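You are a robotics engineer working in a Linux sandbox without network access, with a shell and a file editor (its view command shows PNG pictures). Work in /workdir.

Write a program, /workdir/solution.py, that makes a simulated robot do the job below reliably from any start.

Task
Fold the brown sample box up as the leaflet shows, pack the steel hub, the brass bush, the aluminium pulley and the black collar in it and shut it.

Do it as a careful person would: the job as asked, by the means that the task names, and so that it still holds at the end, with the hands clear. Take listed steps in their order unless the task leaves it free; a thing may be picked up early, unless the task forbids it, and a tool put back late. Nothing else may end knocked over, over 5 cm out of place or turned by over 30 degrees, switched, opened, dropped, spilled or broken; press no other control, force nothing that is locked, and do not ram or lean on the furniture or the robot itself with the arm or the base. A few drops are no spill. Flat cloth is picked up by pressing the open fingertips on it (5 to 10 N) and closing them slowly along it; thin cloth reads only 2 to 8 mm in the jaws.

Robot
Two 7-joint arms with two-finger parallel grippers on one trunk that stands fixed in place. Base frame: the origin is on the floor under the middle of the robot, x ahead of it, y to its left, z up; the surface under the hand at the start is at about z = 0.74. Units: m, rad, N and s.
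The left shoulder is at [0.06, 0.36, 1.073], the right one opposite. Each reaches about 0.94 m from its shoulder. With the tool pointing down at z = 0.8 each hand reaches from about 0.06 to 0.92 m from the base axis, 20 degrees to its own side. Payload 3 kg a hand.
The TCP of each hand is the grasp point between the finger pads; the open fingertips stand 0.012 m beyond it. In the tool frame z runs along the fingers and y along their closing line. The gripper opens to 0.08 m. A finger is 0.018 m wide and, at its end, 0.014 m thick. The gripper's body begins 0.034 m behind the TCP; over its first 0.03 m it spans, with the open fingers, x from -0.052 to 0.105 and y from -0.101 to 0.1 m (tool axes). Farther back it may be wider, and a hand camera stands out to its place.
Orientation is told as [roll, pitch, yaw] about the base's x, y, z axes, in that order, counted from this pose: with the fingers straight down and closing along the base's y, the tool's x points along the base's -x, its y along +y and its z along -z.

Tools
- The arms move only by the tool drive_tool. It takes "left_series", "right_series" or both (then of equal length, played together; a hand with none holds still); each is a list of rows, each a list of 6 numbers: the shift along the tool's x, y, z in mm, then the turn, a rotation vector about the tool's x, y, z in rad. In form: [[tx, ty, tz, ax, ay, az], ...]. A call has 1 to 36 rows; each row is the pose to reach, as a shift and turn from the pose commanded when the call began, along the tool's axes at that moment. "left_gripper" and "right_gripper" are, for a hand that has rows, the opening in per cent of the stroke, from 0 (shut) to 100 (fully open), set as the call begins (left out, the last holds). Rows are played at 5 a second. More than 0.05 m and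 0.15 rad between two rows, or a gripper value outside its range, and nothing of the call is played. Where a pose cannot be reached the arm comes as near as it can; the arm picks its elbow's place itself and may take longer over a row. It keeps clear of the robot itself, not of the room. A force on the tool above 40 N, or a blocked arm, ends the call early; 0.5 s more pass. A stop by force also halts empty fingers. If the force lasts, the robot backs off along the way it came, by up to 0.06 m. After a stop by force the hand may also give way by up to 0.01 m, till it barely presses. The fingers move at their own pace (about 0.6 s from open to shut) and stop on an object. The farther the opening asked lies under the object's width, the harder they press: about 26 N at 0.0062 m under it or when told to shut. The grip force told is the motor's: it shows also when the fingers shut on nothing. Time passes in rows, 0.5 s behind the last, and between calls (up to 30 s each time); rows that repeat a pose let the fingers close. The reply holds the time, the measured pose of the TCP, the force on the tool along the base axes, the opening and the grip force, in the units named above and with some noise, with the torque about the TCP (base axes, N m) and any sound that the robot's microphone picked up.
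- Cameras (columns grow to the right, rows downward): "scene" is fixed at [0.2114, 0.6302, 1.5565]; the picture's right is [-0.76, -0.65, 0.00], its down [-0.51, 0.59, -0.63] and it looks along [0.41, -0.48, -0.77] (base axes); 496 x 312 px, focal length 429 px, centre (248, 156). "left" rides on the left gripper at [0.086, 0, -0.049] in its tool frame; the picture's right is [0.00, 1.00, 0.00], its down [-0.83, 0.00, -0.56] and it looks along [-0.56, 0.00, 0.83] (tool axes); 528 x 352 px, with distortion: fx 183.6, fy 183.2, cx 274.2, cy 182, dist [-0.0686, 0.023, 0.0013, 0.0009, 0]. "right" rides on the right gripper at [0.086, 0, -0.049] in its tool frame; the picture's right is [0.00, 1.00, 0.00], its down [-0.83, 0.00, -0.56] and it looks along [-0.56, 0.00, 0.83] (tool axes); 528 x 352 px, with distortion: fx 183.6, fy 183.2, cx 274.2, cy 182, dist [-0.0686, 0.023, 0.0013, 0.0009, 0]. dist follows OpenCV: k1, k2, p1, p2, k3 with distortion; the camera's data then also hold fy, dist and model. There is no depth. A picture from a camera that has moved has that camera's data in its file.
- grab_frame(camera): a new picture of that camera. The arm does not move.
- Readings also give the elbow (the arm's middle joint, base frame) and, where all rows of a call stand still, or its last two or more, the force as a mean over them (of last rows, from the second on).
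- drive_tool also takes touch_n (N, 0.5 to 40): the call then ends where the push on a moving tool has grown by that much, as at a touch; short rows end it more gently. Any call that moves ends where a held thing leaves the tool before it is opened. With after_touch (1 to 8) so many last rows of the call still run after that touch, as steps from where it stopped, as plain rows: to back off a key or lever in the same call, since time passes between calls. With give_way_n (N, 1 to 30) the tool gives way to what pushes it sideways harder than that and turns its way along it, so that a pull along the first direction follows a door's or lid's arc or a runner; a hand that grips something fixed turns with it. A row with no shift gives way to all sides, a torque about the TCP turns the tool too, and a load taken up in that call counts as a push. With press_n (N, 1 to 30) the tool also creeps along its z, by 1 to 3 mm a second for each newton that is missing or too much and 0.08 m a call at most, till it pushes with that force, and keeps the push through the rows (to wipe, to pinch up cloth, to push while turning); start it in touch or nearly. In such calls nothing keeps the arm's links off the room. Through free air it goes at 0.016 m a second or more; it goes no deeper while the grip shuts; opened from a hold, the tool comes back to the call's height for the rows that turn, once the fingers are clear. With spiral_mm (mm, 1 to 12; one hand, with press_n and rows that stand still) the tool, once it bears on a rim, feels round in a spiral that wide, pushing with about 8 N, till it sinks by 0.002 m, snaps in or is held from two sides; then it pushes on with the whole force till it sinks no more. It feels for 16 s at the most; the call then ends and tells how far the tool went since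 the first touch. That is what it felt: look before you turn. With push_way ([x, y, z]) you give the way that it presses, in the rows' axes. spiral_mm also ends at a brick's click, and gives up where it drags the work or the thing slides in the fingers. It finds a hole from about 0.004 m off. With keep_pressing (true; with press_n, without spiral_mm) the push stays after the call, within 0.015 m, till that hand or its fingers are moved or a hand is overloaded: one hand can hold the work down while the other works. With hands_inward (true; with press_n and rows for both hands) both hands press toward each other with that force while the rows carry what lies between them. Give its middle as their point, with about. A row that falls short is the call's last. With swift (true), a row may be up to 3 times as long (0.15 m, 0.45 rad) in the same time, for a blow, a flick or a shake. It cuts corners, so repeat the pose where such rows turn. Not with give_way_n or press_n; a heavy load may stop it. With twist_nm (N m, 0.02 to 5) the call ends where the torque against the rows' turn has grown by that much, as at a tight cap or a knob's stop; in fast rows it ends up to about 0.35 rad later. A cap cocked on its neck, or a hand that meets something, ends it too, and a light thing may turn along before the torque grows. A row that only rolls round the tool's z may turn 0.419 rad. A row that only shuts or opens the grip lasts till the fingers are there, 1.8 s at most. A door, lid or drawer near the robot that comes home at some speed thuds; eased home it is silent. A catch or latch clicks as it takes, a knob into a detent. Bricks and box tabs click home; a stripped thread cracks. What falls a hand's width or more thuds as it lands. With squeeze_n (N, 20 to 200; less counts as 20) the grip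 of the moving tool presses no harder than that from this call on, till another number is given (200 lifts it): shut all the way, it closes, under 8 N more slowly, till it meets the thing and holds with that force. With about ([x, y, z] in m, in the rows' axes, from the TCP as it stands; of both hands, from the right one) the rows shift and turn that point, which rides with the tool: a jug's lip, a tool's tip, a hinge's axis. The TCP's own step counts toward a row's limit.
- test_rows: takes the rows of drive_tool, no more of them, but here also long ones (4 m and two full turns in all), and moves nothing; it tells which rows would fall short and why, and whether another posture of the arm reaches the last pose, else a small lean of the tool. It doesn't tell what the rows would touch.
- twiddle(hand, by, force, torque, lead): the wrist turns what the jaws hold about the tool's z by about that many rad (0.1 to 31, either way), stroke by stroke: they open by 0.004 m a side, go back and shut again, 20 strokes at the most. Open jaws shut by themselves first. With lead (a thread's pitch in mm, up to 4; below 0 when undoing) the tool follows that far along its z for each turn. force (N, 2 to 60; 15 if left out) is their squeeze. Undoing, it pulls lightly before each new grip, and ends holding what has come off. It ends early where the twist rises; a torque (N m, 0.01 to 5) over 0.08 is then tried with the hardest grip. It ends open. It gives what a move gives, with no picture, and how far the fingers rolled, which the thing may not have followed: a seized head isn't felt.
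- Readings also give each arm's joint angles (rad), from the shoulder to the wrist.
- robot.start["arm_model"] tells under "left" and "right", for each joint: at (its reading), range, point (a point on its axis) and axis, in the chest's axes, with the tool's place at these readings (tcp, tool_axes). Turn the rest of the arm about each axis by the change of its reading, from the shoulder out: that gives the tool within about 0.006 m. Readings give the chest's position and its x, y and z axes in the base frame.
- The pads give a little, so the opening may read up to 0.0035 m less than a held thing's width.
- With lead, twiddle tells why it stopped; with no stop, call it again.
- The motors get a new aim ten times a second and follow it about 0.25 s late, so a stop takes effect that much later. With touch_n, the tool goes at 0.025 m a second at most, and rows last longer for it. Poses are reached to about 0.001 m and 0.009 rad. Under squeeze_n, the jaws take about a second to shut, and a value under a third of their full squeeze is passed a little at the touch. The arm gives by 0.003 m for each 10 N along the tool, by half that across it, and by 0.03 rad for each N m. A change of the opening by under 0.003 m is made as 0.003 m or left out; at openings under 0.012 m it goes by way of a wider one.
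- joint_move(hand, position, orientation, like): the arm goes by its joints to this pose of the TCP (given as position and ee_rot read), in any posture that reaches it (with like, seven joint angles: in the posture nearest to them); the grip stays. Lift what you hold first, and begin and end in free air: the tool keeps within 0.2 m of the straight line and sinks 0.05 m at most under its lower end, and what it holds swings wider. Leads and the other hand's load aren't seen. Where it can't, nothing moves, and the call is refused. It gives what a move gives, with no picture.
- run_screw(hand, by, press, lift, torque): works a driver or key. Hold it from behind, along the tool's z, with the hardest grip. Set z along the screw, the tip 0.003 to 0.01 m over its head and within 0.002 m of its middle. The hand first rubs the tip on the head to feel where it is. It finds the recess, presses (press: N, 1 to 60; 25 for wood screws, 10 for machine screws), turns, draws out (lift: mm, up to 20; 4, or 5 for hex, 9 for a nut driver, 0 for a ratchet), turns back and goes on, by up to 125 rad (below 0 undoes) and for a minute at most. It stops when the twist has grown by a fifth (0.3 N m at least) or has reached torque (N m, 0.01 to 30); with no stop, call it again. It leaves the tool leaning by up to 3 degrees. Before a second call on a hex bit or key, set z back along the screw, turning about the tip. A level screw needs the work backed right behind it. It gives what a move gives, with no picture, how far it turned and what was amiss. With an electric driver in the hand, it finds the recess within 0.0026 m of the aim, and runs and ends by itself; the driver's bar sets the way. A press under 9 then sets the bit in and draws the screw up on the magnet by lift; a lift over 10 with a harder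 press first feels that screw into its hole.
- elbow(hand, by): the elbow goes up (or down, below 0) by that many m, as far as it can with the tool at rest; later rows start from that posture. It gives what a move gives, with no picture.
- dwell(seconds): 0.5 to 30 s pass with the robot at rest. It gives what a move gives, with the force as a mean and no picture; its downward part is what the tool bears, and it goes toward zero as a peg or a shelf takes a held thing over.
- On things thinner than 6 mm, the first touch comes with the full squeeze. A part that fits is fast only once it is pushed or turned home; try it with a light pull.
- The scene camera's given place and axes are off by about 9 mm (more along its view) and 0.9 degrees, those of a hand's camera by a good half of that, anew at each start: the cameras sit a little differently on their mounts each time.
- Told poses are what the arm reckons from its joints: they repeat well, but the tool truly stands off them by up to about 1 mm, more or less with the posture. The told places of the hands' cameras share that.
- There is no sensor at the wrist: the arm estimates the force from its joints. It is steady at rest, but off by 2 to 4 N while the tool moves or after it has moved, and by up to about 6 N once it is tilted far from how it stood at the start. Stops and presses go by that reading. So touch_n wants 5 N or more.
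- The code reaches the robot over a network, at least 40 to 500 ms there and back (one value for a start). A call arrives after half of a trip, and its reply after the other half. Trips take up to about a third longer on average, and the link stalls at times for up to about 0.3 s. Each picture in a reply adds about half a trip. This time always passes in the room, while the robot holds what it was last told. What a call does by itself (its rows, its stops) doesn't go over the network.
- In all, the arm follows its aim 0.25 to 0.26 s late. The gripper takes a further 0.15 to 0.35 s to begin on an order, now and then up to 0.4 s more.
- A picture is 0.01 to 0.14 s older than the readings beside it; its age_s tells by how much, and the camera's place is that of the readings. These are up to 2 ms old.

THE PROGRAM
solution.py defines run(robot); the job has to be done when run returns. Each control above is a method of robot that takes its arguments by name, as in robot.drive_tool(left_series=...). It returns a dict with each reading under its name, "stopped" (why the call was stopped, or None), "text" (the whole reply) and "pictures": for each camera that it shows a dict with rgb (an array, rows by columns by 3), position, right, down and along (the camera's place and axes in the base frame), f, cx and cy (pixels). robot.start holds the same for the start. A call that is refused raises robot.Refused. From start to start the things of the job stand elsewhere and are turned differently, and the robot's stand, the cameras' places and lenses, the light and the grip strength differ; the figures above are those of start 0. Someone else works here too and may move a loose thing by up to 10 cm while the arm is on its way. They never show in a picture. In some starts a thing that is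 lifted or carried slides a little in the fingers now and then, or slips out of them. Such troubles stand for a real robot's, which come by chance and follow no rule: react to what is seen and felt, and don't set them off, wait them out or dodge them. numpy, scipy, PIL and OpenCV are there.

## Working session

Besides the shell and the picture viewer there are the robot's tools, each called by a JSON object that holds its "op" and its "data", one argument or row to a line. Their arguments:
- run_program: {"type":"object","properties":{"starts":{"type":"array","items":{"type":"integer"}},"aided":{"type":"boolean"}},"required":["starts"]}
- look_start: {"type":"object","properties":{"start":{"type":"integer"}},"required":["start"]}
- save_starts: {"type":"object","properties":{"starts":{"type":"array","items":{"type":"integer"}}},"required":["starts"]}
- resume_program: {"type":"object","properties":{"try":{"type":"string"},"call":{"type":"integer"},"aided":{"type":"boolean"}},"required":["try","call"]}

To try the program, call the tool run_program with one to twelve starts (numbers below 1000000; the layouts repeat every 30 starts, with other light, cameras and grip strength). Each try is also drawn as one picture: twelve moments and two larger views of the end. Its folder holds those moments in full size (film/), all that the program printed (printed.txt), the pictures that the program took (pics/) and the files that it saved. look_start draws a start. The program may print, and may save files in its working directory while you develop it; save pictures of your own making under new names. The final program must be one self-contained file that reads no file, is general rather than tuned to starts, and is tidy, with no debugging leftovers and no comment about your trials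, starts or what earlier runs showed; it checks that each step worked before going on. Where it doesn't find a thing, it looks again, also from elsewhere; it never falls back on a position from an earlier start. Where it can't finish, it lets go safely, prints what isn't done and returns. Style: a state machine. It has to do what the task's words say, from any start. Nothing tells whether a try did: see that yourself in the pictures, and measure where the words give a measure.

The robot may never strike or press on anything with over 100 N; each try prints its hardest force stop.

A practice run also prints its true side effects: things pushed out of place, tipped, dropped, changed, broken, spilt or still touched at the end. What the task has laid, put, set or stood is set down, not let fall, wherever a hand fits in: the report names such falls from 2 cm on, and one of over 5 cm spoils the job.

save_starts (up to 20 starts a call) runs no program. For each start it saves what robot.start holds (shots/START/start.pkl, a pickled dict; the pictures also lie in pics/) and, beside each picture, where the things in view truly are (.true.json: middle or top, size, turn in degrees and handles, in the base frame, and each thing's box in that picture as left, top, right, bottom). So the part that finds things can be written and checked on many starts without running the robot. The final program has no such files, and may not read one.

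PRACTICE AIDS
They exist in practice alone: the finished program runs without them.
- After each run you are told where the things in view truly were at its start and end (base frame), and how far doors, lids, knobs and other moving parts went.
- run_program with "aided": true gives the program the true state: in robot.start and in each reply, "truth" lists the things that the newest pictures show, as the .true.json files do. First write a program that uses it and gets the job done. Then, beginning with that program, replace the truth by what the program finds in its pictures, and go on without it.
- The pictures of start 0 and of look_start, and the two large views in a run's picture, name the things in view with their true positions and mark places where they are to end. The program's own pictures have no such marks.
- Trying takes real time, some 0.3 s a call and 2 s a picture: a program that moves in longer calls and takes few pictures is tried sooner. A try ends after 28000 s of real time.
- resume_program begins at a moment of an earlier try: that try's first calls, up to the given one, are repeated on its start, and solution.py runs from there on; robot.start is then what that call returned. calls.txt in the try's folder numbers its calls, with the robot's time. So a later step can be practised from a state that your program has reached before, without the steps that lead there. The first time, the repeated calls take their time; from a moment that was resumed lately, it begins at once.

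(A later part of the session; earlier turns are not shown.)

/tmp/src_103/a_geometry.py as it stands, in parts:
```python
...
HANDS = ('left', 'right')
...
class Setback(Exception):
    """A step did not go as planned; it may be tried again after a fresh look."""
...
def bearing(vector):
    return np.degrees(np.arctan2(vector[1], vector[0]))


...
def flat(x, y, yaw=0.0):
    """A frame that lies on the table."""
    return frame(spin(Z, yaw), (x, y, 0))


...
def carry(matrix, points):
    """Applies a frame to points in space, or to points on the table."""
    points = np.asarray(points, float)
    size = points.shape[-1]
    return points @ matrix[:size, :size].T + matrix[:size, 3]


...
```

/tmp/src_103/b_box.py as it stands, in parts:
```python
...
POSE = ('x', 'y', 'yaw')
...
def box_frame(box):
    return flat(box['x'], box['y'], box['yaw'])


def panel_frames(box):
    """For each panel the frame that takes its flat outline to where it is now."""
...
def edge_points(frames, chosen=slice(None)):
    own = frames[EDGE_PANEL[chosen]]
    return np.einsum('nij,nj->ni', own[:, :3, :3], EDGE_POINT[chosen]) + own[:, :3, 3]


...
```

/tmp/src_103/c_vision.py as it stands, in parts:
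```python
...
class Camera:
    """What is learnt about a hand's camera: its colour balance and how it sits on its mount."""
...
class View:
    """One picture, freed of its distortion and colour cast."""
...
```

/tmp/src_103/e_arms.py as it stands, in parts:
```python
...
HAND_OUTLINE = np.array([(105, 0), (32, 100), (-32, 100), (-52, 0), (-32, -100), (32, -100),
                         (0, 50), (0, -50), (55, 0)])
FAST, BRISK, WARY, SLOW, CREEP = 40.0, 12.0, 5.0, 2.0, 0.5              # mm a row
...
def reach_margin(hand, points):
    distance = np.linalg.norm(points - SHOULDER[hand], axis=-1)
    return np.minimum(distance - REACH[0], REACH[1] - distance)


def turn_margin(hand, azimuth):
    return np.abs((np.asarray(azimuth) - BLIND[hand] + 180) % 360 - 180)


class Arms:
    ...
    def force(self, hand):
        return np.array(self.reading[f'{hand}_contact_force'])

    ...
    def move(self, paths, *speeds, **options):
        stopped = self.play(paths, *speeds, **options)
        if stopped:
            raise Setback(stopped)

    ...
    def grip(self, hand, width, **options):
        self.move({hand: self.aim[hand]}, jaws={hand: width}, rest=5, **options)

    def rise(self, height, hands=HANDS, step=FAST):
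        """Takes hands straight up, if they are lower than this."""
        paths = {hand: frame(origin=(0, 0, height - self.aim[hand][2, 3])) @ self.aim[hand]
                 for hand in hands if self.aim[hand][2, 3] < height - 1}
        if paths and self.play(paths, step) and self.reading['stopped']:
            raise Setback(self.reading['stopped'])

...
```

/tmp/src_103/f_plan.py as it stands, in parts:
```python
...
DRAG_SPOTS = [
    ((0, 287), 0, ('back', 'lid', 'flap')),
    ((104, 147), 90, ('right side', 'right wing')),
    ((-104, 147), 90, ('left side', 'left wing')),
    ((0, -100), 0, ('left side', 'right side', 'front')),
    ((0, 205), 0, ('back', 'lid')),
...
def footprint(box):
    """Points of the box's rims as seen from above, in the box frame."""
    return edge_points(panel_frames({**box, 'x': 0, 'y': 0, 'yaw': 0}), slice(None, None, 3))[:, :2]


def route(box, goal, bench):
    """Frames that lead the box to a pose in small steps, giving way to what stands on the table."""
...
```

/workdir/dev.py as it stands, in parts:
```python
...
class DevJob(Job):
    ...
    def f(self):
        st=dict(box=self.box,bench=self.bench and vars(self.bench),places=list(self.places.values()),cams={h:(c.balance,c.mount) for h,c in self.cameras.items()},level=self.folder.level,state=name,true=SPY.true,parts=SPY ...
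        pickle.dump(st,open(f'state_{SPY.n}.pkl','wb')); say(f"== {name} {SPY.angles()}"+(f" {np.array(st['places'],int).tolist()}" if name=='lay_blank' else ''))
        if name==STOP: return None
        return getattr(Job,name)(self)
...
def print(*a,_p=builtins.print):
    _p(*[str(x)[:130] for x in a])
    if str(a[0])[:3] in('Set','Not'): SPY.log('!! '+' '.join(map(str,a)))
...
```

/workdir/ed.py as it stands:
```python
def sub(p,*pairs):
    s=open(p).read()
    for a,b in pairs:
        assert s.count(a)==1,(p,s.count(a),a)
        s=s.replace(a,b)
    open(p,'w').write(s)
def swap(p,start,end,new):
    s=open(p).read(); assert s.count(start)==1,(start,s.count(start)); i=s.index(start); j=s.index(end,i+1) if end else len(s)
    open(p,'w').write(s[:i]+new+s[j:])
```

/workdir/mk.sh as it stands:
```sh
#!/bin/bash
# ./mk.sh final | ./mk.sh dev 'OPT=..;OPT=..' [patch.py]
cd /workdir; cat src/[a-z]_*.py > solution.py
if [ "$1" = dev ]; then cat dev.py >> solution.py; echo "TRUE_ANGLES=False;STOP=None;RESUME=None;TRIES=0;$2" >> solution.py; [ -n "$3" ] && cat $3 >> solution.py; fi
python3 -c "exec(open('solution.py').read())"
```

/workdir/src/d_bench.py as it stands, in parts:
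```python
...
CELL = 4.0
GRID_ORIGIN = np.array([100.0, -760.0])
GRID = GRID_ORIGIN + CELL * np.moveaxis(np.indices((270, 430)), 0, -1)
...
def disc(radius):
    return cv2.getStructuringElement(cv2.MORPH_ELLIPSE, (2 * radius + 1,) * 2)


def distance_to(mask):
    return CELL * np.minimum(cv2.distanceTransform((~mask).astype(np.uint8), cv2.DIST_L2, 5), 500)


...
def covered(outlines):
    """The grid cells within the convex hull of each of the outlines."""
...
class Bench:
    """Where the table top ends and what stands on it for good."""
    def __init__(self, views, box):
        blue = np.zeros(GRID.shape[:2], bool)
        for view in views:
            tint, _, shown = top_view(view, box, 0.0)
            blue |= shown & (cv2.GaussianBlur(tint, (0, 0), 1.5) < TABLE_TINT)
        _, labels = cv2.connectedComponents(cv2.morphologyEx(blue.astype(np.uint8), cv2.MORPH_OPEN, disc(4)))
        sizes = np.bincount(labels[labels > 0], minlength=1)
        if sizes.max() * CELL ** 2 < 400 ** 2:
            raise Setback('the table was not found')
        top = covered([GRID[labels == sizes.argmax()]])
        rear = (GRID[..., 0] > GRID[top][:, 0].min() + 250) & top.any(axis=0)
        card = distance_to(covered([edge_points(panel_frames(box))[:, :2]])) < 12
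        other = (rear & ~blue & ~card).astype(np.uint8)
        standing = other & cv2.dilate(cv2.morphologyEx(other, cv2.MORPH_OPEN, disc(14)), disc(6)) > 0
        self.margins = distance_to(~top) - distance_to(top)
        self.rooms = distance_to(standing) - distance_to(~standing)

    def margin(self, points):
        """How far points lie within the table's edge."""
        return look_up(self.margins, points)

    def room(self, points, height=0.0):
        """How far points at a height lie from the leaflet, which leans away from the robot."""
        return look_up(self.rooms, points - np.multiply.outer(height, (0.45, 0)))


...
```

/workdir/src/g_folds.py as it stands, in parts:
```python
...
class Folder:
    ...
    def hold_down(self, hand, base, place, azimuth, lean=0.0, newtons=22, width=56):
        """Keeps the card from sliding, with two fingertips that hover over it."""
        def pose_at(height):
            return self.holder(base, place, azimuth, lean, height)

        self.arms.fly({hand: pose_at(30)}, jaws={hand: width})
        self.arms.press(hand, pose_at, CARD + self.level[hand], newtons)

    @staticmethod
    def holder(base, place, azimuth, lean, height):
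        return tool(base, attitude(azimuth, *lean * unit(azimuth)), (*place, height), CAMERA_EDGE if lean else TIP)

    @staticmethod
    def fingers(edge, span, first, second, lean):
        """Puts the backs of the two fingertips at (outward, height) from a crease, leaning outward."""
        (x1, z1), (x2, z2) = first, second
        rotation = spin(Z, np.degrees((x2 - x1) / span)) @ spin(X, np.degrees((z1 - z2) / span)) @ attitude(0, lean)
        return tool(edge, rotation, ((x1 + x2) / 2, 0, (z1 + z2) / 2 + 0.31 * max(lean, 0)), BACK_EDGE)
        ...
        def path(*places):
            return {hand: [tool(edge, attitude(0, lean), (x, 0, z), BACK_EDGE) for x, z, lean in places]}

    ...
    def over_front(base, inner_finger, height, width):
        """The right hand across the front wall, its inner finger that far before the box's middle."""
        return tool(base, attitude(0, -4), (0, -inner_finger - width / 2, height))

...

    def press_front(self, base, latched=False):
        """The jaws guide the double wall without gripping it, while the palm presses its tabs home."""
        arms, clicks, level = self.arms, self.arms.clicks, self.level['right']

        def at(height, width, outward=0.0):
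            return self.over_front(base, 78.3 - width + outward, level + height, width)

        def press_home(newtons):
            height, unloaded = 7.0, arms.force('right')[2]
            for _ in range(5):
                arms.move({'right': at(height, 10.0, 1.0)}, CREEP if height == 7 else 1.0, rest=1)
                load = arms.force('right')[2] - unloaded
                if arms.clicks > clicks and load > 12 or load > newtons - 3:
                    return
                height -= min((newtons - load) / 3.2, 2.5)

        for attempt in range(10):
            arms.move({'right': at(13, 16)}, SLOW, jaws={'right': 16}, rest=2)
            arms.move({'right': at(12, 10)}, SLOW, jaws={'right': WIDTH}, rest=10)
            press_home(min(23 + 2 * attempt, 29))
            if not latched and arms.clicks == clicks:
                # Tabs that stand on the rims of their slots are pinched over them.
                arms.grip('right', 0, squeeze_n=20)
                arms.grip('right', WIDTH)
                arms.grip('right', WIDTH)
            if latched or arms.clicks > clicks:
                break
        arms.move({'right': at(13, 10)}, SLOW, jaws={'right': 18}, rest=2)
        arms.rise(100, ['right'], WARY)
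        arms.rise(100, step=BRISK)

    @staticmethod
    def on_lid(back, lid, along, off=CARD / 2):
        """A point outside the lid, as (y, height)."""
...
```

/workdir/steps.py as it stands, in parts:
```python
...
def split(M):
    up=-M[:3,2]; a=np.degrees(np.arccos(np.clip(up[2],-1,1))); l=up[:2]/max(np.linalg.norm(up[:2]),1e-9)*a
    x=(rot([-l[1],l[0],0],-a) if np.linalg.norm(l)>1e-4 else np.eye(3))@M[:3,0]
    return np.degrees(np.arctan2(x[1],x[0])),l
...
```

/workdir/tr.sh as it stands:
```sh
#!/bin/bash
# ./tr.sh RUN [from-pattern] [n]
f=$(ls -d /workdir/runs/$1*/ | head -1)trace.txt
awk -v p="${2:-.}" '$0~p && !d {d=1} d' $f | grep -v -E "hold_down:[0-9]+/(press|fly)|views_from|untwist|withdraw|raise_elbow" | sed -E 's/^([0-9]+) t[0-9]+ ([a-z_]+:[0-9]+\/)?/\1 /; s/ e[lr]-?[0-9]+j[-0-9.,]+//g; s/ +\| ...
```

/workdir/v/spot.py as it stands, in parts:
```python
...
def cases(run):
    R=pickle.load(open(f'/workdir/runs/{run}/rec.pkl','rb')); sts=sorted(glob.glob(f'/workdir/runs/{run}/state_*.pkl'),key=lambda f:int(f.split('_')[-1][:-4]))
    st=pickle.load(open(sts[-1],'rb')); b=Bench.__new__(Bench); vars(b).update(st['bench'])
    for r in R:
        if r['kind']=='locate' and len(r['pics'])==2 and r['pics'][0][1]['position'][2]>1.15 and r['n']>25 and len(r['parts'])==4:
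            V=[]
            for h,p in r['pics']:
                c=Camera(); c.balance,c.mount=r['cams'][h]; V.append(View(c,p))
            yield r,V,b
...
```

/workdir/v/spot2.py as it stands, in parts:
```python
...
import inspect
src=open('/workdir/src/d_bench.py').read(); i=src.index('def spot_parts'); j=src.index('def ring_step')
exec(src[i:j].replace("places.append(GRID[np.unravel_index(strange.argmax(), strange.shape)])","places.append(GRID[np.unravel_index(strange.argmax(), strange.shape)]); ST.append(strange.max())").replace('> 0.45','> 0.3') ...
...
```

{"op": "resume_program", "data": {
  "try": "103_start29",
  "call": 363,
  "aided": true
}}

```text
start 29: the program ran to its end; ended at 963 s after 40 calls; force stops 0; side effects: none; picture: runs/105_start29/film.png
truly, at the start (base frame, m): brown sample box middle [0.675, 0.224, 0.741], turned -5.0 degrees; steel hub middle [0.561, -0.284, 0.75], turned 75.0 degrees; brown sample box inside top [0.675, 0.226, 0.743], turned -5.0 degrees; brass bush middle [0.559, -0.043, 0.75], turned 81.0 degrees; aluminium pulley middle [0.814, -0.089, 0.75], turned 106.0 degrees; black collar middle [0.724, -0.12, 0.748], turned 174.0 degrees; brown sample box left side middle [0.565, 0.234, 0.741], turned to 0.0 degrees (shut 90.0, open 0.0); brown sample box left back ear middle [0.574, 0.334, 0.741], turned to 0.0 degrees (shut 90.0, open 0.0); brown sample box left front ear middle [0.556, 0.132, 0.741], turned to -0.0 degrees (shut 90.0, open 0.0); brown sample box front wall middle [0.666, 0.124, 0.741], turned to -0.0 degrees (shut 90.0, open 0.0); brown sample box back wall middle [0.684, 0.325, 0.741], turned to -0.0 degrees (shut 90.0, open 0.0); brown sample box wall top middle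 [0.664, 0.097, 0.741], turned to -0.0 degrees (shut 90.0, open 0.0); brown sample box left lid wing middle [0.593, 0.432, 0.741], turned to 0.0 degrees (shut 90.0, open 0.0); brown sample box inner wall middle [0.662, 0.07, 0.741], turned to 0.0 degrees (shut 90.0, open 0.0); brown sample box lid middle [0.692, 0.42, 0.741], turned to 0.0 degrees (shut 90.0, open 0.0); brown sample box right side middle [0.786, 0.215, 0.741], turned to 0.0 degrees (shut 90.0, open 0.0)
truly, at the end (base frame, m): brown sample box middle [0.63, -0.001, 0.742], turned -27.0 degrees; steel hub middle [0.561, -0.284, 0.75], turned 75.0 degrees; brown sample box inside top [0.631, 0.0, 0.743], turned -27.0 degrees; brass bush middle [0.724, -0.232, 0.75], turned 81.0 degrees; aluminium pulley middle [0.808, -0.235, 0.75], turned 70.0 degrees; black collar middle [0.776, -0.168, 0.748], turned 174.0 degrees; brown sample box wall top middle [0.597, -0.067, 0.79], turned to 88.0 degrees (shut 90.0, open 0.0); brown sample box front wall middle [0.596, -0.07, 0.766], turned to 89.4 degrees (shut 90.0, open 0.0); brown sample box inner wall middle [0.599, -0.064, 0.766], turned to 91.1 degrees (shut 90.0, open 0.0); brown sample box right front ear middle [0.648, -0.093, 0.766], turned to 89.6 degrees (shut 90.0, open 0.0); brown sample box lid middle [0.719, 0.174, 0.741], turned to 0.1 degrees (shut 90.0, open 0.0); brown sample box left front ear middle [0.546, -0.041, 0.766], turned to 89.6 degrees (shut 90.0, open 0.0); brown sample box lid flap middle [0.761, 0.255, 0.742], turned to 0.1 degrees (shut 90.0, open 0.0); brown sample box left lid wing middle [0.631, 0.222, 0.742], turned to 0.1 degrees (shut 90.0, open 0.0); brown sample box right side middle [0.708, -0.041, 0.766], turned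 to 89.2 degrees (shut 90.0, open 0.0); brown sample box back wall middle [0.676, 0.088, 0.742], turned to -0.1 degrees (shut 90.0, open 0.0)
truly, parts that move: brown sample box left side turns from 90 (shut) to 0 (open) degrees: 0 at the start, 0 to 89.2 on the way, 89.2 at the end; brown sample box left back ear turns from 90 (shut) to 0 (open) degrees: 0 at the start, 0 to 84.5 on the way, 84.3 at the end; brown sample box left front ear turns from 90 (shut) to 0 (open) degrees: -0 at the start, -0 to 101.5 on the way, 89.6 at the end; brown sample box front wall turns from 90 (shut) to 0 (open) degrees: -0 at the start, -0 to 91.4 on the way, 89.4 at the end; brown sample box back wall turns from 90 (shut) to 0 (open) degrees: -0 at the start, -0.1 to 3.2 on the way, -0.1 at the end; brown sample box wall top turns from 90 (shut) to 0 (open) degrees: -0 at the start, -0 to 88.6 on the way, 88 at the end; brown sample box left lid wing turns from 90 (shut) to 0 (open) degrees: 0 at the start, 0 to 0.1 on the way, 0.1 at the end; brown sample box inner wall turns from 90 (shut) to 0 (open) degrees: 0 at the start, 0 to 115.8 on the way, 91.1 at the end
[363] == lock_front Ls85 Rs85 Lf85 Rf84 Lb84 Rb84 F31 Top25
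Setback while locking the inner wall: x
Not done: locking the inner wall, folding the wings, folding the flap, folding the back wall up, packing the parts, shutting the lid
[403] end Ls89 Rs89 Lf90 Rf90 Lb84 Rb84 F89 Top88 In91 clicks2 [  66.2 -283.4   10. ] [ 187.9 -163.1   10. ] [ 264.1 -127.7   10.
```

```bash
cd /workdir; tail -18 runs/105_start29/trace.txt | head -11| cut -c1-620
```

```text
391 t939 press_front:1180/press_home:1171 R(-0.9,-72.7,7.8)F(-5,-4,16)w11.8g5 | Top66 In110 
392 t940 press_front:1180/press_home:1171 R(-0.8,-72.8,7.5)F(-3,-5,20)w11.8g6 | Top69 In107 
393 t942 press_front:1183/g:1824 R(-1.1,-73.8,7.1)F(-3,-7,21)w9.2g23 | Top75 In106 
TEXT None clock: 941.9 / right_position: [0.5957, -0.0663, 0.7591] / right_contact_force: [-5.9, -4.5, 21.2] / right_mean force: [-6.08, -4.04, 20.68] / right_ft_torque: [0.19, 0.43, 0.1] / right_width: 0.0092 / right_finger_force: 22.9 / right joints allow a turn about the tool's z of: [4.887, -2.094]
394 t945 press_front:1184/g:1824 R(-1.5,-74.1,7.3)F(-1,-1,-0)w12.3g0 | Top74 
TEXT the right hand fell short clock: 944.6 / right_position: [0.5954, -0.0666, 0.7593] / right_contact_force: [-1.1, -0.4, -0.2] / right_mean force: [-0.88, -0.21, -0.15] / right_ft_torque: [0.1, -0.05, 0.01] / right_width: 0.0123 / right_finger_force: 0.0 / right joints allow a turn about the tool's z of: [4.712, -2.094]
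395 t946 g:1826/wait:601 |  
396 t948 press_front:1184/g:1826 R(-1.5,-74.1,7.3)F(-1,-1,-0)w12.3g0 |  
397 t950 press_front:1184/g:1826 R(-0.7,-72.1,6.3)F(-2,-4,22)w12.6g1 | Lf90 Rf90 Top82 In97 heard: click, click
398 t951 press_front:1184/g:1826 R(-0.6,-71.9,5.5)F(-3,-5,26)w12.9g2 | Top88 In91 
!! Setback while locking the inner wall: x
```

```bash
cd /workdir
python3 - <<'E'
from ed import *
swap('src/g_folds.py','    def press_front(','    @staticmethod\n    def on_lid','''    def press_front(self, base, latched=False):
        """The jaws guide the double wall without gripping it, while the palm presses its tabs home."""
        arms, clicks = self.arms, self.arms.clicks

        def at(height, width=10.0):
            return {'right': self.over_front(base, 78.8 - width, self.level['right'] + height, width)}

        def pressed_home(newtons):
            height, unloaded = 7.0, arms.force('right')[2]
            for _ in range(6):
                arms.move(at(height), CREEP if height == 7 else 1.0, rest=2)
                load = arms.force('right')[2] - unloaded
                if load > (12 if arms.clicks > clicks else newtons - 3):
                    break
                height -= min((newtons - load) / 3.2, 2.5)
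            return latched or arms.clicks > clicks

        for attempt in range(6):
            arms.move(at(13, 16), SLOW, jaws={'right': 16}, rest=2)
            arms.move(at(12), SLOW, jaws={'right': WIDTH}, rest=10)
            if pressed_home(23):
                break
            # Tabs that stand on the rims of their slots drop in when the loaded wall is pinched.
            arms.grip('right', 0, squeeze_n=20)
            arms.move(at(7.5), 1.0)
            arms.grip('right', 13)
            if pressed_home(min(27 + attempt, 31)):
                break
        arms.move(at(13), SLOW, jaws={'right': 18}, rest=2)
        arms.rise(100, ['right'], WARY)
        arms.rise(100, step=BRISK)

''')
E
./mk.sh dev 'TRIES=1;STOP="fold_wings";RESUME=("103_start29",363);WIDTH=12.5'
```

```text
(no output)
```

{"op": "resume_program", "data": {
  "try": "103_start29",
  "call": 363,
  "aided": true
}}

```text
start 29: the program ran to its end; ended at 951 s after 32 calls; force stops 0; side effects: none; picture: runs/106_start29/film.png
truly, at the start (base frame, m): brown sample box middle [0.675, 0.224, 0.741], turned -5.0 degrees; steel hub middle [0.561, -0.284, 0.75], turned 75.0 degrees; brown sample box inside top [0.675, 0.226, 0.743], turned -5.0 degrees; brass bush middle [0.559, -0.043, 0.75], turned 81.0 degrees; aluminium pulley middle [0.814, -0.089, 0.75], turned 106.0 degrees; black collar middle [0.724, -0.12, 0.748], turned 174.0 degrees; brown sample box left side middle [0.565, 0.234, 0.741], turned to 0.0 degrees (shut 90.0, open 0.0); brown sample box left back ear middle [0.574, 0.334, 0.741], turned to 0.0 degrees (shut 90.0, open 0.0); brown sample box left front ear middle [0.556, 0.132, 0.741], turned to -0.0 degrees (shut 90.0, open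 0.0); brown sample box front wall middle [0.666, 0.124, 0.741], turned to -0.0 degrees (shut 90.0, open 0.0); brown sample box back wall middle [0.684, 0.325, 0.741], turned to -0.0 degrees (shut 90.0, open 0.0); brown sample box wall top middle [0.664, 0.097, 0.741], turned to -0.0 degrees (shut 90.0, open 0.0); brown sample box left lid wing middle [0.593, 0.432, 0.741], turned to 0.0 degrees (shut 90.0, open 0.0); brown sample box inner wall middle [0.662, 0.07, 0.741], turned to 0.0 degrees (shut 90.0, open 0.0); brown sample box lid middle [0.692, 0.42, 0.741], turned to 0.0 degrees (shut 90.0, open 0.0); brown sample box right side middle [0.786, 0.215, 0.741], turned to 0.0 degrees (shut 90.0, open 0.0)
truly, at the end (base frame, m): brown sample box middle [0.631, -0.002, 0.742], turned -27.0 degrees; steel hub middle [0.561, -0.284, 0.75], turned 75.0 degrees; brown sample box inside top [0.632, 0.0, 0.743], turned -27.0 degrees; brass bush middle [0.724, -0.232, 0.75], turned 81.0 degrees; aluminium pulley middle [0.808, -0.235, 0.75], turned 70.0 degrees; black collar middle [0.776, -0.168, 0.748], turned 174.0 degrees; brown sample box wall top middle [0.597, -0.067, 0.79], turned to 80.3 degrees (shut 90.0, open 0.0); brown sample box front wall middle [0.596, -0.07, 0.766], turned to 89.5 degrees (shut 90.0, open 0.0); brown sample box inner wall middle [0.599, -0.064, 0.767], turned to 98.8 degrees (shut 90.0, open 0.0); brown sample box left front ear middle [0.546, -0.041, 0.766], turned to 89.6 degrees (shut 90.0, open 0.0); brown sample box right front ear middle [0.649, -0.094, 0.766], turned to 89.6 degrees (shut 90.0, open 0.0); brown sample box lid flap middle [0.762, 0.254, 0.742], turned to 0.3 degrees (shut 90.0, open 0.0); brown sample box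 lid middle [0.72, 0.173, 0.741], turned to 0.0 degrees (shut 90.0, open 0.0); brown sample box left side middle [0.553, 0.038, 0.766], turned to 88.8 degrees (shut 90.0, open 0.0); brown sample box left lid wing middle [0.632, 0.221, 0.742], turned to 0.1 degrees (shut 90.0, open 0.0); brown sample box right side middle [0.708, -0.042, 0.766], turned to 88.8 degrees (shut 90.0, open 0.0)
truly, parts that move: brown sample box left side turns from 90 (shut) to 0 (open) degrees: 0 at the start, 0 to 88.8 on the way, 88.8 at the end; brown sample box left back ear turns from 90 (shut) to 0 (open) degrees: 0 at the start, 0 to 84.5 on the way, 84.2 at the end; brown sample box left front ear turns from 90 (shut) to 0 (open) degrees: -0 at the start, -0 to 101.2 on the way, 89.6 at the end; brown sample box front wall turns from 90 (shut) to 0 (open) degrees: -0 at the start, -0 to 91.3 on the way, 89.5 at the end; brown sample box back wall turns from 90 (shut) to 0 (open) degrees: -0 at the start, -0 to 2.8 on the way, -0 at the end; brown sample box wall top turns from 90 (shut) to 0 (open) degrees: -0 at the start, -0 to 80.3 on the way, 80.3 at the end; brown sample box left lid wing turns from 90 (shut) to 0 (open) degrees: 0 at the start, 0 to 0.1 on the way, 0.1 at the end; brown sample box inner wall turns from 90 (shut) to 0 (open) degrees: 0 at the start, 0 to 108.6 on the way, 98.8 at the end
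[363] == lock_front Ls85 Rs85 Lf85 Rf84 Lb84 Rb84 F31 Top25
[395] == fold_wings Ls89 Rs89 Lf90 Rf90 Lb84 Rb84 F90 Top80 In99
The box is folded, packed and shut.
[395] end Ls89 Rs89 Lf90 Rf90 Lb84 Rb84 F90 Top80 In99 clicks2 [  65.5 -283.1   10. ] [ 187.2 -162.9   10. ] [ 263.5 -127.5   10.
```

```bash
cd /workdir; ./tr.sh 106_start29 "press_front" 40 150
```

```text
384 press_front:1179 R(-0.9,-71.1,14.0)F(1,1,2)w15.4g2 | In104 
385 press_front:1180 R(-0.6,-72.6,11.8)F(1,3,2)w12.0g1 | In108 
386 pressed_home:1171 R(-1.3,-72.6,7.9)F(1,1,3)w12.3g2
387 pressed_home:1171 R(-1.3,-72.3,7.9)F(-1,-1,9)w12.3g3 | F90 
388 pressed_home:1171 R(-1.1,-72.1,6.7)F(-1,-2,11)w12.3g0 | Top78 In101 
389 pressed_home:1171 R(-1.0,-71.9,6.4)F(-2,-3,14)w12.3g1 | Top80 In99 heard: click, click
390 press_front:1189 R(-1.4,-73.3,12.1)F(0,-1,-1)w18
391 rise:720 R(-1.5,-73.5,87.6)F(-0,0,-2)w18
392 rise:720 L(-0.2,160.5,97.3)F(-0,-1,-0)w80 | Ls89 
# [395] look err(-0.2,0.5,-0.2) fit0.91 F90+6
# [395] == fold_wings Ls89 Rs89 Lf90 Rf90 Lb84 Rb84 F90 Top80 In99
# [395] end Ls89 Rs89 Lf90 Rf90 Lb84 Rb84 F90 Top80 In99 clicks2 [  65.5 -283.1   10. ] [ 187.2 -162.9   10. ] [ 263.5 -127.5   10. ] [204.6 -82.3   8
```

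```bash
cd /workdir; cat src/f_plan.py; grep -E "^(#|!!)" runs/103_start23/trace.txt | cut -c1-170 | head -30
```

```text
# ---------------------------------------------------------------- where to work

class Stage:
    """A way for the box to lie while it is worked on. All points are in the box frame."""

    def __init__(self, yaw, centre, zone, on_table, in_air, wrists):
        self.yaw = yaw                           # at which the arms are least in each other's way
        self.centre = np.array(centre, float)    # the point that should lie midway between the arms
        self.zone = np.array(zone, float)        # no part may lie within these
        self.on_table = np.array(on_table)       # these need table under them
        self.in_air = np.array(in_air)           # these, with their heights, must keep clear of the leaflet
        self.wrists = wrists                     # these must be within reach

    def slack(self, bench, poses):
        """The least of all margins for each of these poses (x, y, yaw) of the box."""
        def placed(points):
            return poses[:, None, :2] + np.array(points) @ np.stack([unit(yaws).T, unit(yaws + 90).T], axis=1)

        yaws = poses[:, 2]
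        centres = placed([self.centre])[:, 0].T
        margins = [bench.margin(placed(self.on_table)), bench.room(placed(self.in_air[:, :2]), self.in_air[:, 2])]
        margins += [reach_margin(hand, placed(points)) + 15 for hand, points in self.wrists.items()]
        margins += [38 - 0.1 * np.abs(centres[1] - 45) - 1.5 * np.abs(yaws - self.yaw - bearing(centres) + 5)]
        return np.column_stack(margins).min(axis=1)


TRAY_ZONE = [(165, 60), (135, -135), (60, -205), (-60, -205), (-135, -135), (-165, 60), (-122, 250), (-66, 307),
             (66, 307), (122, 250)]
LID_ZONE = [(95, -95), (-95, -95), (-155, 170), (-155, 250), (-60, 335), (60, 335), (155, 250), (155, 170)]
CARD_RIM = [(135, 0, 20), (135, 110, 20), (122, 180, 20), (122, 248, 20), (66, 307, 20)]

EDGE_STAGE = Stage(                              # the fingers get under the left side and the inner wall
    yaw=-22, centre=(0, 0), zone=TRAY_ZONE,
    on_table=[(-145, 33), (-145, -33), (55, -188), (-55, -188)],
    in_air=CARD_RIM + [(230, 0, 70), (165, 100, 85)],
    wrists={'left': [(-155, 0), (0, 160)], 'right': [(140, 0), (0, -195)]})
TRAY_STAGE = Stage(                              # the right side, the creasing of both sides, the ears
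    yaw=-22, centre=(0, 0), zone=TRAY_ZONE,
    on_table=[(-42, -150), (-47, -115), (-80, 5)],
    in_air=CARD_RIM + [(255, 0, 45), (240, 60, 35), (238, 115, 35), (205, 185, 40), (150, 215, 45), (238, -115, 35)],
    wrists={'left': [(170, 113), (-170, 113), (-160, 0)], 'right': [(160, 0), (170, -113), (0, -150)]})
WING_STAGE = Stage(
    yaw=-39, centre=(0, 196), zone=LID_ZONE,
    on_table=[(0, -10), (-135, 174), (-135, 240)],
    in_air=CARD_RIM + [(245, 207, 45), (205, 260, 45), (170, 307, 46)],
    wrists={'left': [(-150, 207), (0, 260)], 'right': [(150, 207), (0, -120)]})
LID_STAGE = Stage(                               # the flap, the back wall, packing and shutting
    yaw=-25, centre=(0, 196), zone=LID_ZONE,
    on_table=[(-70, -65), (70, -65), (-33, 315)],
    in_air=CARD_RIM + [(100, 350, 46), (100, 385, 45), (50, 430, 45), (0, 460, 45)],
    wrists={'left': [(-120, 40), (0, 470), (0, 60)], 'right': [(120, 40), (0, -139), (0, 160)]})


def plan(bench, *stages):
    """The best pose of the box for each of the stages; one for all, if that leaves margins enough."""
    poses = np.mgrid[300:700:8, -340:200:8, -66:1:3].reshape(3, -1).T.astype(float)
    slacks = np.array([stage.slack(bench, poses) for stage in stages])
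    if slacks.min(axis=0).max() > 18:
        slacks[:] = slacks.min(axis=0)
    return {stage: poses[slack.argmax()] for stage, slack in zip(stages, slacks)}


MIDDLE = np.array([0.0, 62.0])                   # of the flat blank

# Where two fingertips can press on the card to drag it: (point, bearing of the line between them,
# creases that must be flat).
DRAG_SPOTS = [
    ((0, 287), 0, ('back', 'lid', 'flap')),
    ((104, 147), 90, ('right side', 'right wing')),
    ((-104, 147), 90, ('left side', 'left wing')),
    ((0, -100), 0, ('left side', 'right side', 'front')),
    ((0, 205), 0, ('back', 'lid')),
]


def footprint(box):
    """Points of the box's rims as seen from above, in the box frame."""
    return edge_points(panel_frames({**box, 'x': 0, 'y': 0, 'yaw': 0}), slice(None, None, 3))[:, :2]


def route(box, goal, bench):
    """Frames that lead the box to a pose in small steps, giving way to what stands on the table."""
    outline = footprint(box)
    turn = (goal[2] - box['yaw'] + 270) % 360 - 270
    start, end = carry(box_frame(box), MIDDLE), carry(flat(*goal), MIDDLE)
    count = 1 + int(max(abs(turn) / 6, np.linalg.norm(end - start) / 25))
    frames = [box_frame(box)]
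    for share in np.arange(1, count) / count:
        pose = flat(*(start + share * (end - start)), box['yaw'] + share * turn) @ flat(*-MIDDLE)
        while bench.room(carry(pose, outline)).min() < 25 and bench.margin(carry(pose, MIDDLE)) > 90:
            pose = flat(-4, 0) @ pose
        frames.append(pose)
    return frames + [flat(*goal)]


def choose_drag(box, frames, bench):
    """The hold that takes the box farthest along a route: (hand, point, azimuth in the box frame, frames)."""
    best, best_count = None, 1
    for hand in HANDS:
        for point, line, creases in DRAG_SPOTS:
            if max(abs(box[name]) for name in creases) > 8:
                continue
            for azimuth in (line + 90, line - 90):
                count = 0
                for pose in frames:
                    place = pose @ flat(*point, azimuth)
                    if (bench.margin(carry(place, [(0, 47), (0, -47)])).min() < 20
                            or bench.room(carry(place, HAND_OUTLINE), 46).min() < 15
                            or reach_margin(hand, place[:2, 3]) < 15
                            or turn_margin(hand, bearing(place[:, 0])) < 35
                            or apart(frames[0], pose)[1] > 65):
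                        break
                    count += 1
                if count > best_count:
                    best, best_count = (hand, point, azimuth, frames[:count]), count
    if best is None:
        raise Setback('there is no hold on the box to drag it by')
    return best


def parking_place(bench, busy, others, start):
    """A free place for a part; `busy` maps the distance from where the box will be worked on."""
    margins = [bench.margins - 35, bench.rooms - 70, busy - 32, reach_margin('right', GRID)]
    margins += [(np.linalg.norm(GRID - other, axis=-1) - 62) for other in others]
    slack = np.min(margins, axis=0)
    far_side = np.maximum(GRID[..., 1], 0)
    score = np.minimum(slack, 14) - 0.01 * np.linalg.norm(GRID - start, axis=-1) - 0.03 * far_side
    return GRID[np.unravel_index(score.argmax(), score.shape)]


def place_inside(radius, others):
    """A place on the box's floor with room for a part and for the fingers at its sides."""
    places = lattice(48, 1.5)
    x, y = places.T
    gaps = [64 - radius - np.abs(x), y + 60 - radius, 33 - y]
    for other_radius, other in others:
        gaps.append(np.linalg.norm(places - other, axis=1) - radius - other_radius)
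        gaps += [np.linalg.norm(places + (side * (radius + 10), 0) - other, axis=1) - 10 - other_radius
                 for side in (-1, 1)]
    off_corner = np.hypot(np.abs(x) - 36, np.abs(y + 1.5) - 28.5)
    return places[(np.minimum(np.min(gaps, axis=0), 4) - 0.02 * off_corner).argmax()]


def grasp_lean(place):
    """How far the right wrist has to lean back toward its shoulder to reach a place."""
    distance = np.linalg.norm(place - SHOULDER['right'])
    return min(0.28 * (distance - 765), 33) if distance > 785 else 0.0


def grasp_attitude(place, lean, others, box, bench):
    """The attitude in which the right hand has most room to take or leave a part."""
    rims = edge_points(panel_frames(box))
    walls = rims[rims[:, 2] > 30, :2]

    def room(azimuth):
        hand = flat(*place, azimuth)
        body, fingers = carry(hand, HAND_OUTLINE), carry(hand, [(0, y) for y in (-47, -32, 32, 47)])
        gaps = [bench.room(body).min(), turn_margin('right', azimuth) - 35]
        gaps += [np.linalg.norm(fingers - other, axis=1).min() - 34 for other in others]
        gaps.append(np.linalg.norm(fingers[:, None] - rims[:, :2], axis=-1).min() + 5)
        if len(walls):
            gaps.append(np.linalg.norm(body[:, None] - walls, axis=-1).min() - 25)
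        return min(*gaps, 20) - 0.02 * abs(azimuth - 240)

    outward = 360 + bearing(place - SHOULDER['right'])
    azimuth = max(outward + np.arange(-20, 21, 10) if lean else range(120, 420, 10), key=room)
    return attitude(azimuth, *-lean * unit(azimuth))


def round_part(base, rotation, place):
    """For each height of the fingers' lowest edge, the pose with the jaws round an upright part."""
    return lambda height: tool(base, rotation, (*place, height + np.abs(rotation[2]) @ CAMERA_EDGE), (0, 0, 0))


# [0] == survey 
# [24] look err(-9.6,2.8,-0.5) fit0.46 
# [24] calib err(0.8,0.1,0.40) [([ 5.5, -3.5,  2.5,  0.2,  0.7,  0.1]), ([ 1.6,  0.2, -3.4,  0.1, -0.4,  0.3])]
# [24] == lay_blank  [[492, 20, -24], [492, 20, -24], [428, -108, -39], [444, -124, -24]]
# [28] look err(1.0,-0.1,0.4) fit0.78 
# [31] look err(1.0,-0.1,0.4) fit0.78 
# [31] spots 2 1 1 2
# [33] part brass bush [-0.8  0.2]
# [47] part aluminium pulley [-0.6  0.8]
# [61] part steel hub [-1.   0.2]
# [75] part black collar [-1.  0.]
# [92] look err(1.0,-0.1,0.4) fit0.79 
# [92] spots 0 4 4 3
# [105] look err(0.5,0.8,-0.4) fit0.73 
# [108] look err(0.6,0.7,-0.4) fit0.73 
# [108] spots 0 4 4 3
# [120] look err(0.8,0.9,-0.3) fit0.74 
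# [123] look err(0.8,0.8,-0.3) fit0.75 
# [123] spots 0 4 4 3
!! Setback while laying the blank ready: there is no hold on the box to drag it by
# [124] == lay_blank  [[492, 20, -24], [492, 20, -24], [428, -108, -39], [444, -124, -24]]
# [127] look err(0.6,0.7,-0.3) fit0.74 
# [130] look err(0.6,0.6,-0.3) fit0.74 
# [130] spots 0 4 4 3
!! Setback while laying the blank ready: there is no hold on the box to drag it by
# [131] == lay_blank  [[492, 20, -24], [492, 20, -24], [428, -108, -39], [444, -124, -24]]
# [134] look err(0.5,0.7,-0.3) fit0.73 
# [137] look err(0.7,0.7,-0.3) fit0.74 
# [137] spots 0 4 4 3
!! Setback while laying the blank ready: there is no hold on the box to drag it by
```

```bash
cd /workdir; sed -i "s/jaws={'right': WIDTH}, rest=10/jaws={'right': 12.1}, rest=6/" src/g_folds.py; ./tr.sh 103_start23 "drag:" 26 130; cat v/plan2.py; cat > v/drag1.py <<'E'
import sys,pickle; sys.path.insert(0,'/workdir')
from eye import *
st=pickle.load(open('/workdir/runs/103_start23/state_124.pkl','rb')); s0=pickle.load(open('/workdir/runs/103_start23/state_24.pkl','rb'))
b=Bench.__new__(Bench); vars(b).update(st['bench'])
im=np.full((*GRID.shape[:2],3),60,np.uint8); im[b.margins>0]=(150,100,60); im[b.rooms<0]=(255,255,255); im=cv2.resize(im,None,fx=2,fy=2,interpolation=0)
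def dr(pose,box,c):
    for p in carry(pose,footprint(box)): cv2.circle(im,tuple(((p-GRID_ORIGIN)/CELL*2).astype(int)[::-1].tolist()),1,c,-1)
dr(box_frame(s0['box']),s0['box'],(0,0,255)); dr(box_frame(st['box']),st['box'],(0,255,255)); dr(flat(*st['places'][0]),st['box'],(0,255,0))
cv2.imwrite('/tmp/d.png',im[::-1,::-1])
for s in (s0,st):
  box=s['box']; print([round(box[k]) for k in POSE]); fr=route(box,st['places'][0],b); print([(int(f[0,3]),int(f[1,3]),int(bearing(f[:,0]))) for f in fr[:8]])
for hand in HANDS:
    for point,line,_ in DRAG_SPOTS:
        for az in (line+90,line-90):
            o=[]
            for pose in fr[:3]:
                pl=pose@flat(*point,az); o.append([int(b.margin(carry(pl,[(0,47),(0,-47)])).min()-20),int(b.room(carry(pl,HAND_OUTLINE),46).min()-15),int(reach_margin(hand,pl[:2,3])-15),int(turn_margin(hand,bearing(pl[:,0]))-35)])
            print(hand,point,az,o)
E
python3 v/drag1.py
```

```text
93 fly:676 L(-103.3,147.7,109.1)F(-1,1,0)w80
94 drag:1547 L(-103.2,147.8,55.0)F(0,0,-0)w80
95 press:726 L(-103.1,147.3,7.5)F(0,2,0)w80
96 press:728 L(-103.3,147.4,3.0)F(1,2,2)w80
97 press:734 L(-103.3,147.4,2.9)F(5,4,16)w80
98 press:734 L(-103.3,147.4,2.8)F(6,4,18)w80
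99 drag:1549 L(-104.2,156.7,3.1)F(-2,-5,16)w79
100 rise:721 L(-103.5,158.6,47.7)F(-0,0,0)w80
# [105] look err(0.5,0.8,-0.4) fit0.73 
# [108] look err(0.6,0.7,-0.4) fit0.73 
# [108] spots 0 4 4 3
109 fly:676 L(-103.4,148.1,109.7)F(0,3,-0)w80
110 drag:1547 L(-103.7,147.9,55.1)F(-1,0,1)w80
111 press:726 L(-103.5,147.6,8.8)F(-2,0,-1)w80
112 press:728 L(-103.4,147.9,3.1)F(-1,1,2)w80
113 press:734 L(-103.4,147.9,3.0)F(3,3,16)w80
114 press:734 L(-103.4,147.9,2.9)F(4,4,19)w80
115 drag:1549 L(-104.7,149.4,3.1)F(-2,-6,15)w80
116 rise:721 L(-104.3,151.0,48.2)F(-1,0,-0)w80
# [120] look err(0.8,0.9,-0.3) fit0.74 
# [123] look err(0.8,0.8,-0.3) fit0.75 
# [123] spots 0 4 4 3
!! Setback while laying the blank ready: there is no hold on the box to drag it by
# [124] == lay_blank  [[492, 20, -24], [492, 20, -24], [428, -108, -39], [444, -124, -24]]
# [127] look err(0.6,0.7,-0.3) fit0.74 
# [130] look err(0.6,0.6,-0.3) fit0.74 
from mock import *
from lay import things,loadpic
import lib,pickle,os
if not os.path.exists('/workdir/v/all_benches.pkl'):
    best=pickle.load(open('/workdir/v/benches.pkl','rb')); out={}
    for s in range(30):
        th=things(s); F=lib.truebox(dict(truth=list(th.values()))); box=new_box(F[0,3]*1000,F[1,3]*1000,bearing(F[:2,0]))
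        V=[View(Camera(),loadpic(f'/workdir/shots/{s}/pics/000_{h}')) for h in HANDS]
        p=loadpic(f'/workdir/shots/{s}/pics/000_scene'); p['fy']=p['f']; p['dist']=np.zeros(5); c=Camera(); c.balance=np.ones(3,np.float32); sv=View(c,p)
        b=Bench(V,box)
        uv=sv.project(np.dstack([GRID,0*GRID[...,0]])); t=cv2.GaussianBlur(sample(sv.tint,uv),(0,0),1.5); ok=sv.holds(uv); ref=np.median(t[ok&(b.margins>20)&(t<0.1)])
        blue=ok&(t<ref+0.05); cnt=blue[:,(GRID[0,:,1]>-250)&(GRID[0,:,1]<500)].sum(1); x0=GRID[np.flatnonzero(cnt>40)[0],0,0]
        y0=GRID[b.margins>0][:,1].min()
        top=(GRID[...,0]>=x0)&(GRID[...,0]<x0+700)&(GRID[...,1]>=y0); b.margins=distance_to(~top)-distance_to(top)
        ns=blue|(Bench(V,box).rooms>0)&(b.margins>0); card=distance_to(covered([edge_points(panel_frames(box))[:, :2]])) < 12
        st=cv2.morphologyEx((~ns&~card&(GRID[...,0]>x0+330)&(GRID[...,1]>y0+120)).astype(np.uint8),cv2.MORPH_OPEN,disc(14))>0; b.rooms=distance_to(st)-distance_to(~st)
        out[s]=(best.get(s,vars(b)),box,[np.array(th[n]['centre'][:2])*1000 for n in PARTS])
    pickle.dump(out,open('/workdir/v/all_benches.pkl','wb'))
ALL=pickle.load(open('/workdir/v/all_benches.pkl','rb'))
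G={EDGE_STAGE:'Ls F lock',TRAY_STAGE:'Rs cl cr Ef Eb',WING_STAGE:'Lw Rw',LID_STAGE:'Fl B shut'}
for s,(bv,box,parts) in ALL.items():
    if sys.argv[1:] and str(s) not in sys.argv[1:]: continue
    b=Bench.__new__(Bench); vars(b).update(bv); P={**plan(b,EDGE_STAGE,TRAY_STAGE),**plan(b,WING_STAGE),**plan(b,LID_STAGE)}; o=f'{s}'; prev=None; bx=dict(box); fr=[]
    for i,(st,pose) in enumerate(P.items()):
        o+=' | '+('=' if prev is not None and (prev==pose).all() else ','.join(f'{v:.0f}' for v in pose))+f" s{st.slack(b,pose[None])[0]:.0f}"
        n=0
        try:
            while apart(box_frame(bx),flat(*pose))[0]>1 and n<8:
                h,pt,az,f=choose_drag(bx,route(bx,pose,b),b); bx.update(x=f[-1][0,3],y=f[-1][1,3],yaw=bearing(f[-1][:,0])); n+=1
            if n>1: o+=f' d{n}'
        except Setback: o+=' DRAGFAIL'; bx.update(zip(POSE,pose))
        bx.update([{'left side':22},{'left side':86,'right side':86,'front':90},{'left wing':90,'right wing':90},{}][i]); prev=pose
        for k in G[st].split():
            m=margins(k,pose); p=m['pts']; lg=leaf_gap(leaflet(s),p).min() if leaflet(s) is not None else b.room(p[p[:,2]<265,:2],p[p[:,2]<265,2]).min()
            t=''.join(f"{n}{v:.0f}" for n,v,lim in (('f',m['far'],15),('a',m['arm'],5),('l',lg,15)) if v<lim)
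            if t: o+=f' {k}:{t}'
    print(o)
[537, 368, 136]
[(537, 367, 136), (542, 353, 130), (547, 339, 124), (551, 324, 118), (555, 310, 112), (558, 294, 106), (560, 279, 100), (562, 264, 94)]
[556, 298, 108]
[(555, 298, 107), (558, 282, 101), (560, 267, 95), (561, 251, 89), (562, 235, 83), (562, 220, 77), (561, 204, 71), (559, 189, 65)]
left (0, 287) 90 [[-164, 401, -37, 56], [-177, 407, -48, 62], [-186, 412, -58, 68]]
left (0, 287) -90 [[-164, 356, -37, 53], [-177, 357, -48, 47], [-186, 357, -58, 41]]
left (104, 147) 180 [[-199, 268, 19, -33], [-198, 258, 28, -27], [-201, 249, 38, -21]]
left (104, 147) 0 [[-199, 268, 19, 143], [-198, 258, 28, 137], [-201, 249, 38, 131]]
left (-104, 147) 180 [[5, 190, 133, -33], [-3, 205, 124, -27], [-12, 215, 116, -21]]
left (-104, 147) 0 [[5, 190, 133, 143], [-3, 205, 124, 137], [-12, 215, 116, 131]]
left (0, -100) 90 [[-78, 25, 167, 56], [-51, 25, 160, 62], [-28, 32, 154, 68]]
left (0, -100) -90 [[-78, 6, 167, 53], [-51, -7, 160, 47], [-28, -19, 154, 41]]
left (0, 205) 90 [[-144, 323, 20, 56], [-151, 329, 15, 62], [-151, 329, 12, 68]]
left (0, 205) -90 [[-144, 280, 20, 53], [-151, 280, 15, 47], [-151, 278, 12, 41]]
right (0, 287) 90 [[-164, 401, 146, 74], [-177, 407, 136, 68], [-186, 412, 123, 62]]
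right (0, 287) -90 [[-164, 356, 146, 35], [-177, 357, 136, 41], [-186, 357, 123, 47]]
right (104, 147) 180 [[-199, 268, -23, 125], [-198, 258, -28, 131], [-201, 249, -34, 137]]
right (104, 147) 0 [[-199, 268, -23, -15], [-198, 258, -28, -21], [-201, 249, -34, -27]]
right (-104, 147) 180 [[5, 190, 115, 125], [-3, 205, 125, 131], [-12, 215, 133, 137]]
right (-104, 147) 0 [[5, 190, 115, -15], [-3, 205, 125, -21], [-12, 215, 133, -27]]
right (0, -100) 90 [[-78, 25, -147, 74], [-51, 25, -132, 68], [-28, 32, -115, 62]]
right (0, -100) -90 [[-78, 6, -147, 35], [-51, -7, -132, 41], [-28, -19, -115, 47]]
right (0, 205) 90 [[-144, 323, 92, 74], [-151, 329, 88, 68], [-151, 329, 84, 62]]
right (0, 205) -90 [[-144, 280, 92, 35], [-151, 280, 88, 41], [-151, 278, 84, 47]]
```

View /tmp/d.png

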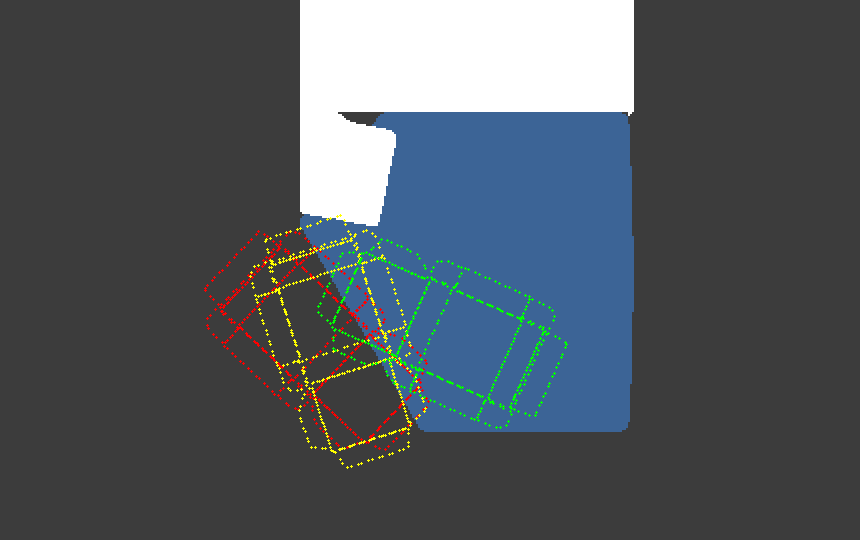

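```bash
cd /workdir; python3 - <<'E'
from ed import *
swap('src/d_bench.py',"        _, labels = cv2.connectedComponents(","        other = (rear","""        blank = covered([edge_points(panel_frames(box))[:, :2]])
        card, plain = distance_to(blank) < 12, cv2.morphologyEx(blue.astype(np.uint8), cv2.MORPH_OPEN, disc(4)) > 0
        _, labels = cv2.connectedComponents((plain | (distance_to(blank) < 25)).astype(np.uint8))
        plain &= labels == labels[blank][0]
        if plain.sum() * CELL ** 2 < 400 ** 2:
            raise Setback('the table was not found')
        top = covered([GRID[plain | blank]])
        rear = (GRID[..., 0] > GRID[top][:, 0].min() + 250) & top.any(axis=0)
""")
E
sed -n '/^class Bench/,/def margin/p' src/d_bench.py; cat > v/bench3.py <<'E'
import sys,pickle,glob; sys.path.insert(0,'/workdir')
from eye import *
done={}
for f in sorted(glob.glob('/workdir/runs/*/rec.pkl'))[::-1]:
    s=int(f.split('/')[-2].split('start')[1])
    if s in done or f.split('/')[-2]<'099': continue
    R=[r for r in pickle.load(open(f,'rb')) if r['kind']=='calib']; S=sorted(glob.glob(f[:-7]+'state_*.pkl'),key=lambda p:int(p.split('_')[-1][:-4]))
    if not R or len(S)<2: continue
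    st=pickle.load(open(S[1],'rb')); V=[]
    for h,(_,p) in zip(HANDS,R[0]['pics']): c=Camera(); c.balance,c.mount=st['cams'][h]; V.append(View(c,p))
    b=Bench(V,st['box']); im=np.full((*GRID.shape[:2],3),60,np.uint8); im[b.margins>0]=(150,100,60); im[(b.margins>0)&(st['bench']['margins']<0)]=(60,160,60); im[b.rooms<0]=(255,255,255)
    for p in carry(box_frame(st['box']),footprint(st['box'])): cv2.circle(im,tuple(((p-GRID_ORIGIN)/CELL).astype(int)[::-1].tolist()),0,(0,255,255),-1)
    im=np.ascontiguousarray(im[::-1,::-1][30:260,20:360]); cv2.putText(im,str(s),(5,220),0,.7,(0,0,255),2); done[s]=im
L=[done[s] for s in sorted(done)]; L+=[0*L[0]]*(-len(L)%5)
cv2.imwrite('/tmp/d.png',cv2.resize(np.vstack([np.hstack(L[i:i+5]) for i in range(0,len(L),5)]),None,fx=.8,fy=.8))
E
python3 v/bench3.py
```

```text
class Bench:
    """Where the table top ends and what stands on it for good."""

    def __init__(self, views, box):
        blue = np.zeros(GRID.shape[:2], bool)
        for view in views:
            tint, _, shown = top_view(view, box, 0.0)
            blue |= shown & (cv2.GaussianBlur(tint, (0, 0), 1.5) < TABLE_TINT)
        blank = covered([edge_points(panel_frames(box))[:, :2]])
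        card, plain = distance_to(blank) < 12, cv2.morphologyEx(blue.astype(np.uint8), cv2.MORPH_OPEN, disc(4)) > 0
        _, labels = cv2.connectedComponents((plain | (distance_to(blank) < 25)).astype(np.uint8))
        plain &= labels == labels[blank][0]
        if plain.sum() * CELL ** 2 < 400 ** 2:
            raise Setback('the table was not found')
        top = covered([GRID[plain | blank]])
        rear = (GRID[..., 0] > GRID[top][:, 0].min() + 250) & top.any(axis=0)
        other = (rear & ~blue & ~card).astype(np.uint8)
        standing = other & cv2.dilate(cv2.morphologyEx(other, cv2.MORPH_OPEN, disc(14)), disc(6)) > 0
        self.margins = distance_to(~top) - distance_to(top)
        self.rooms = distance_to(standing) - distance_to(~standing)

    def margin(self, points):
```

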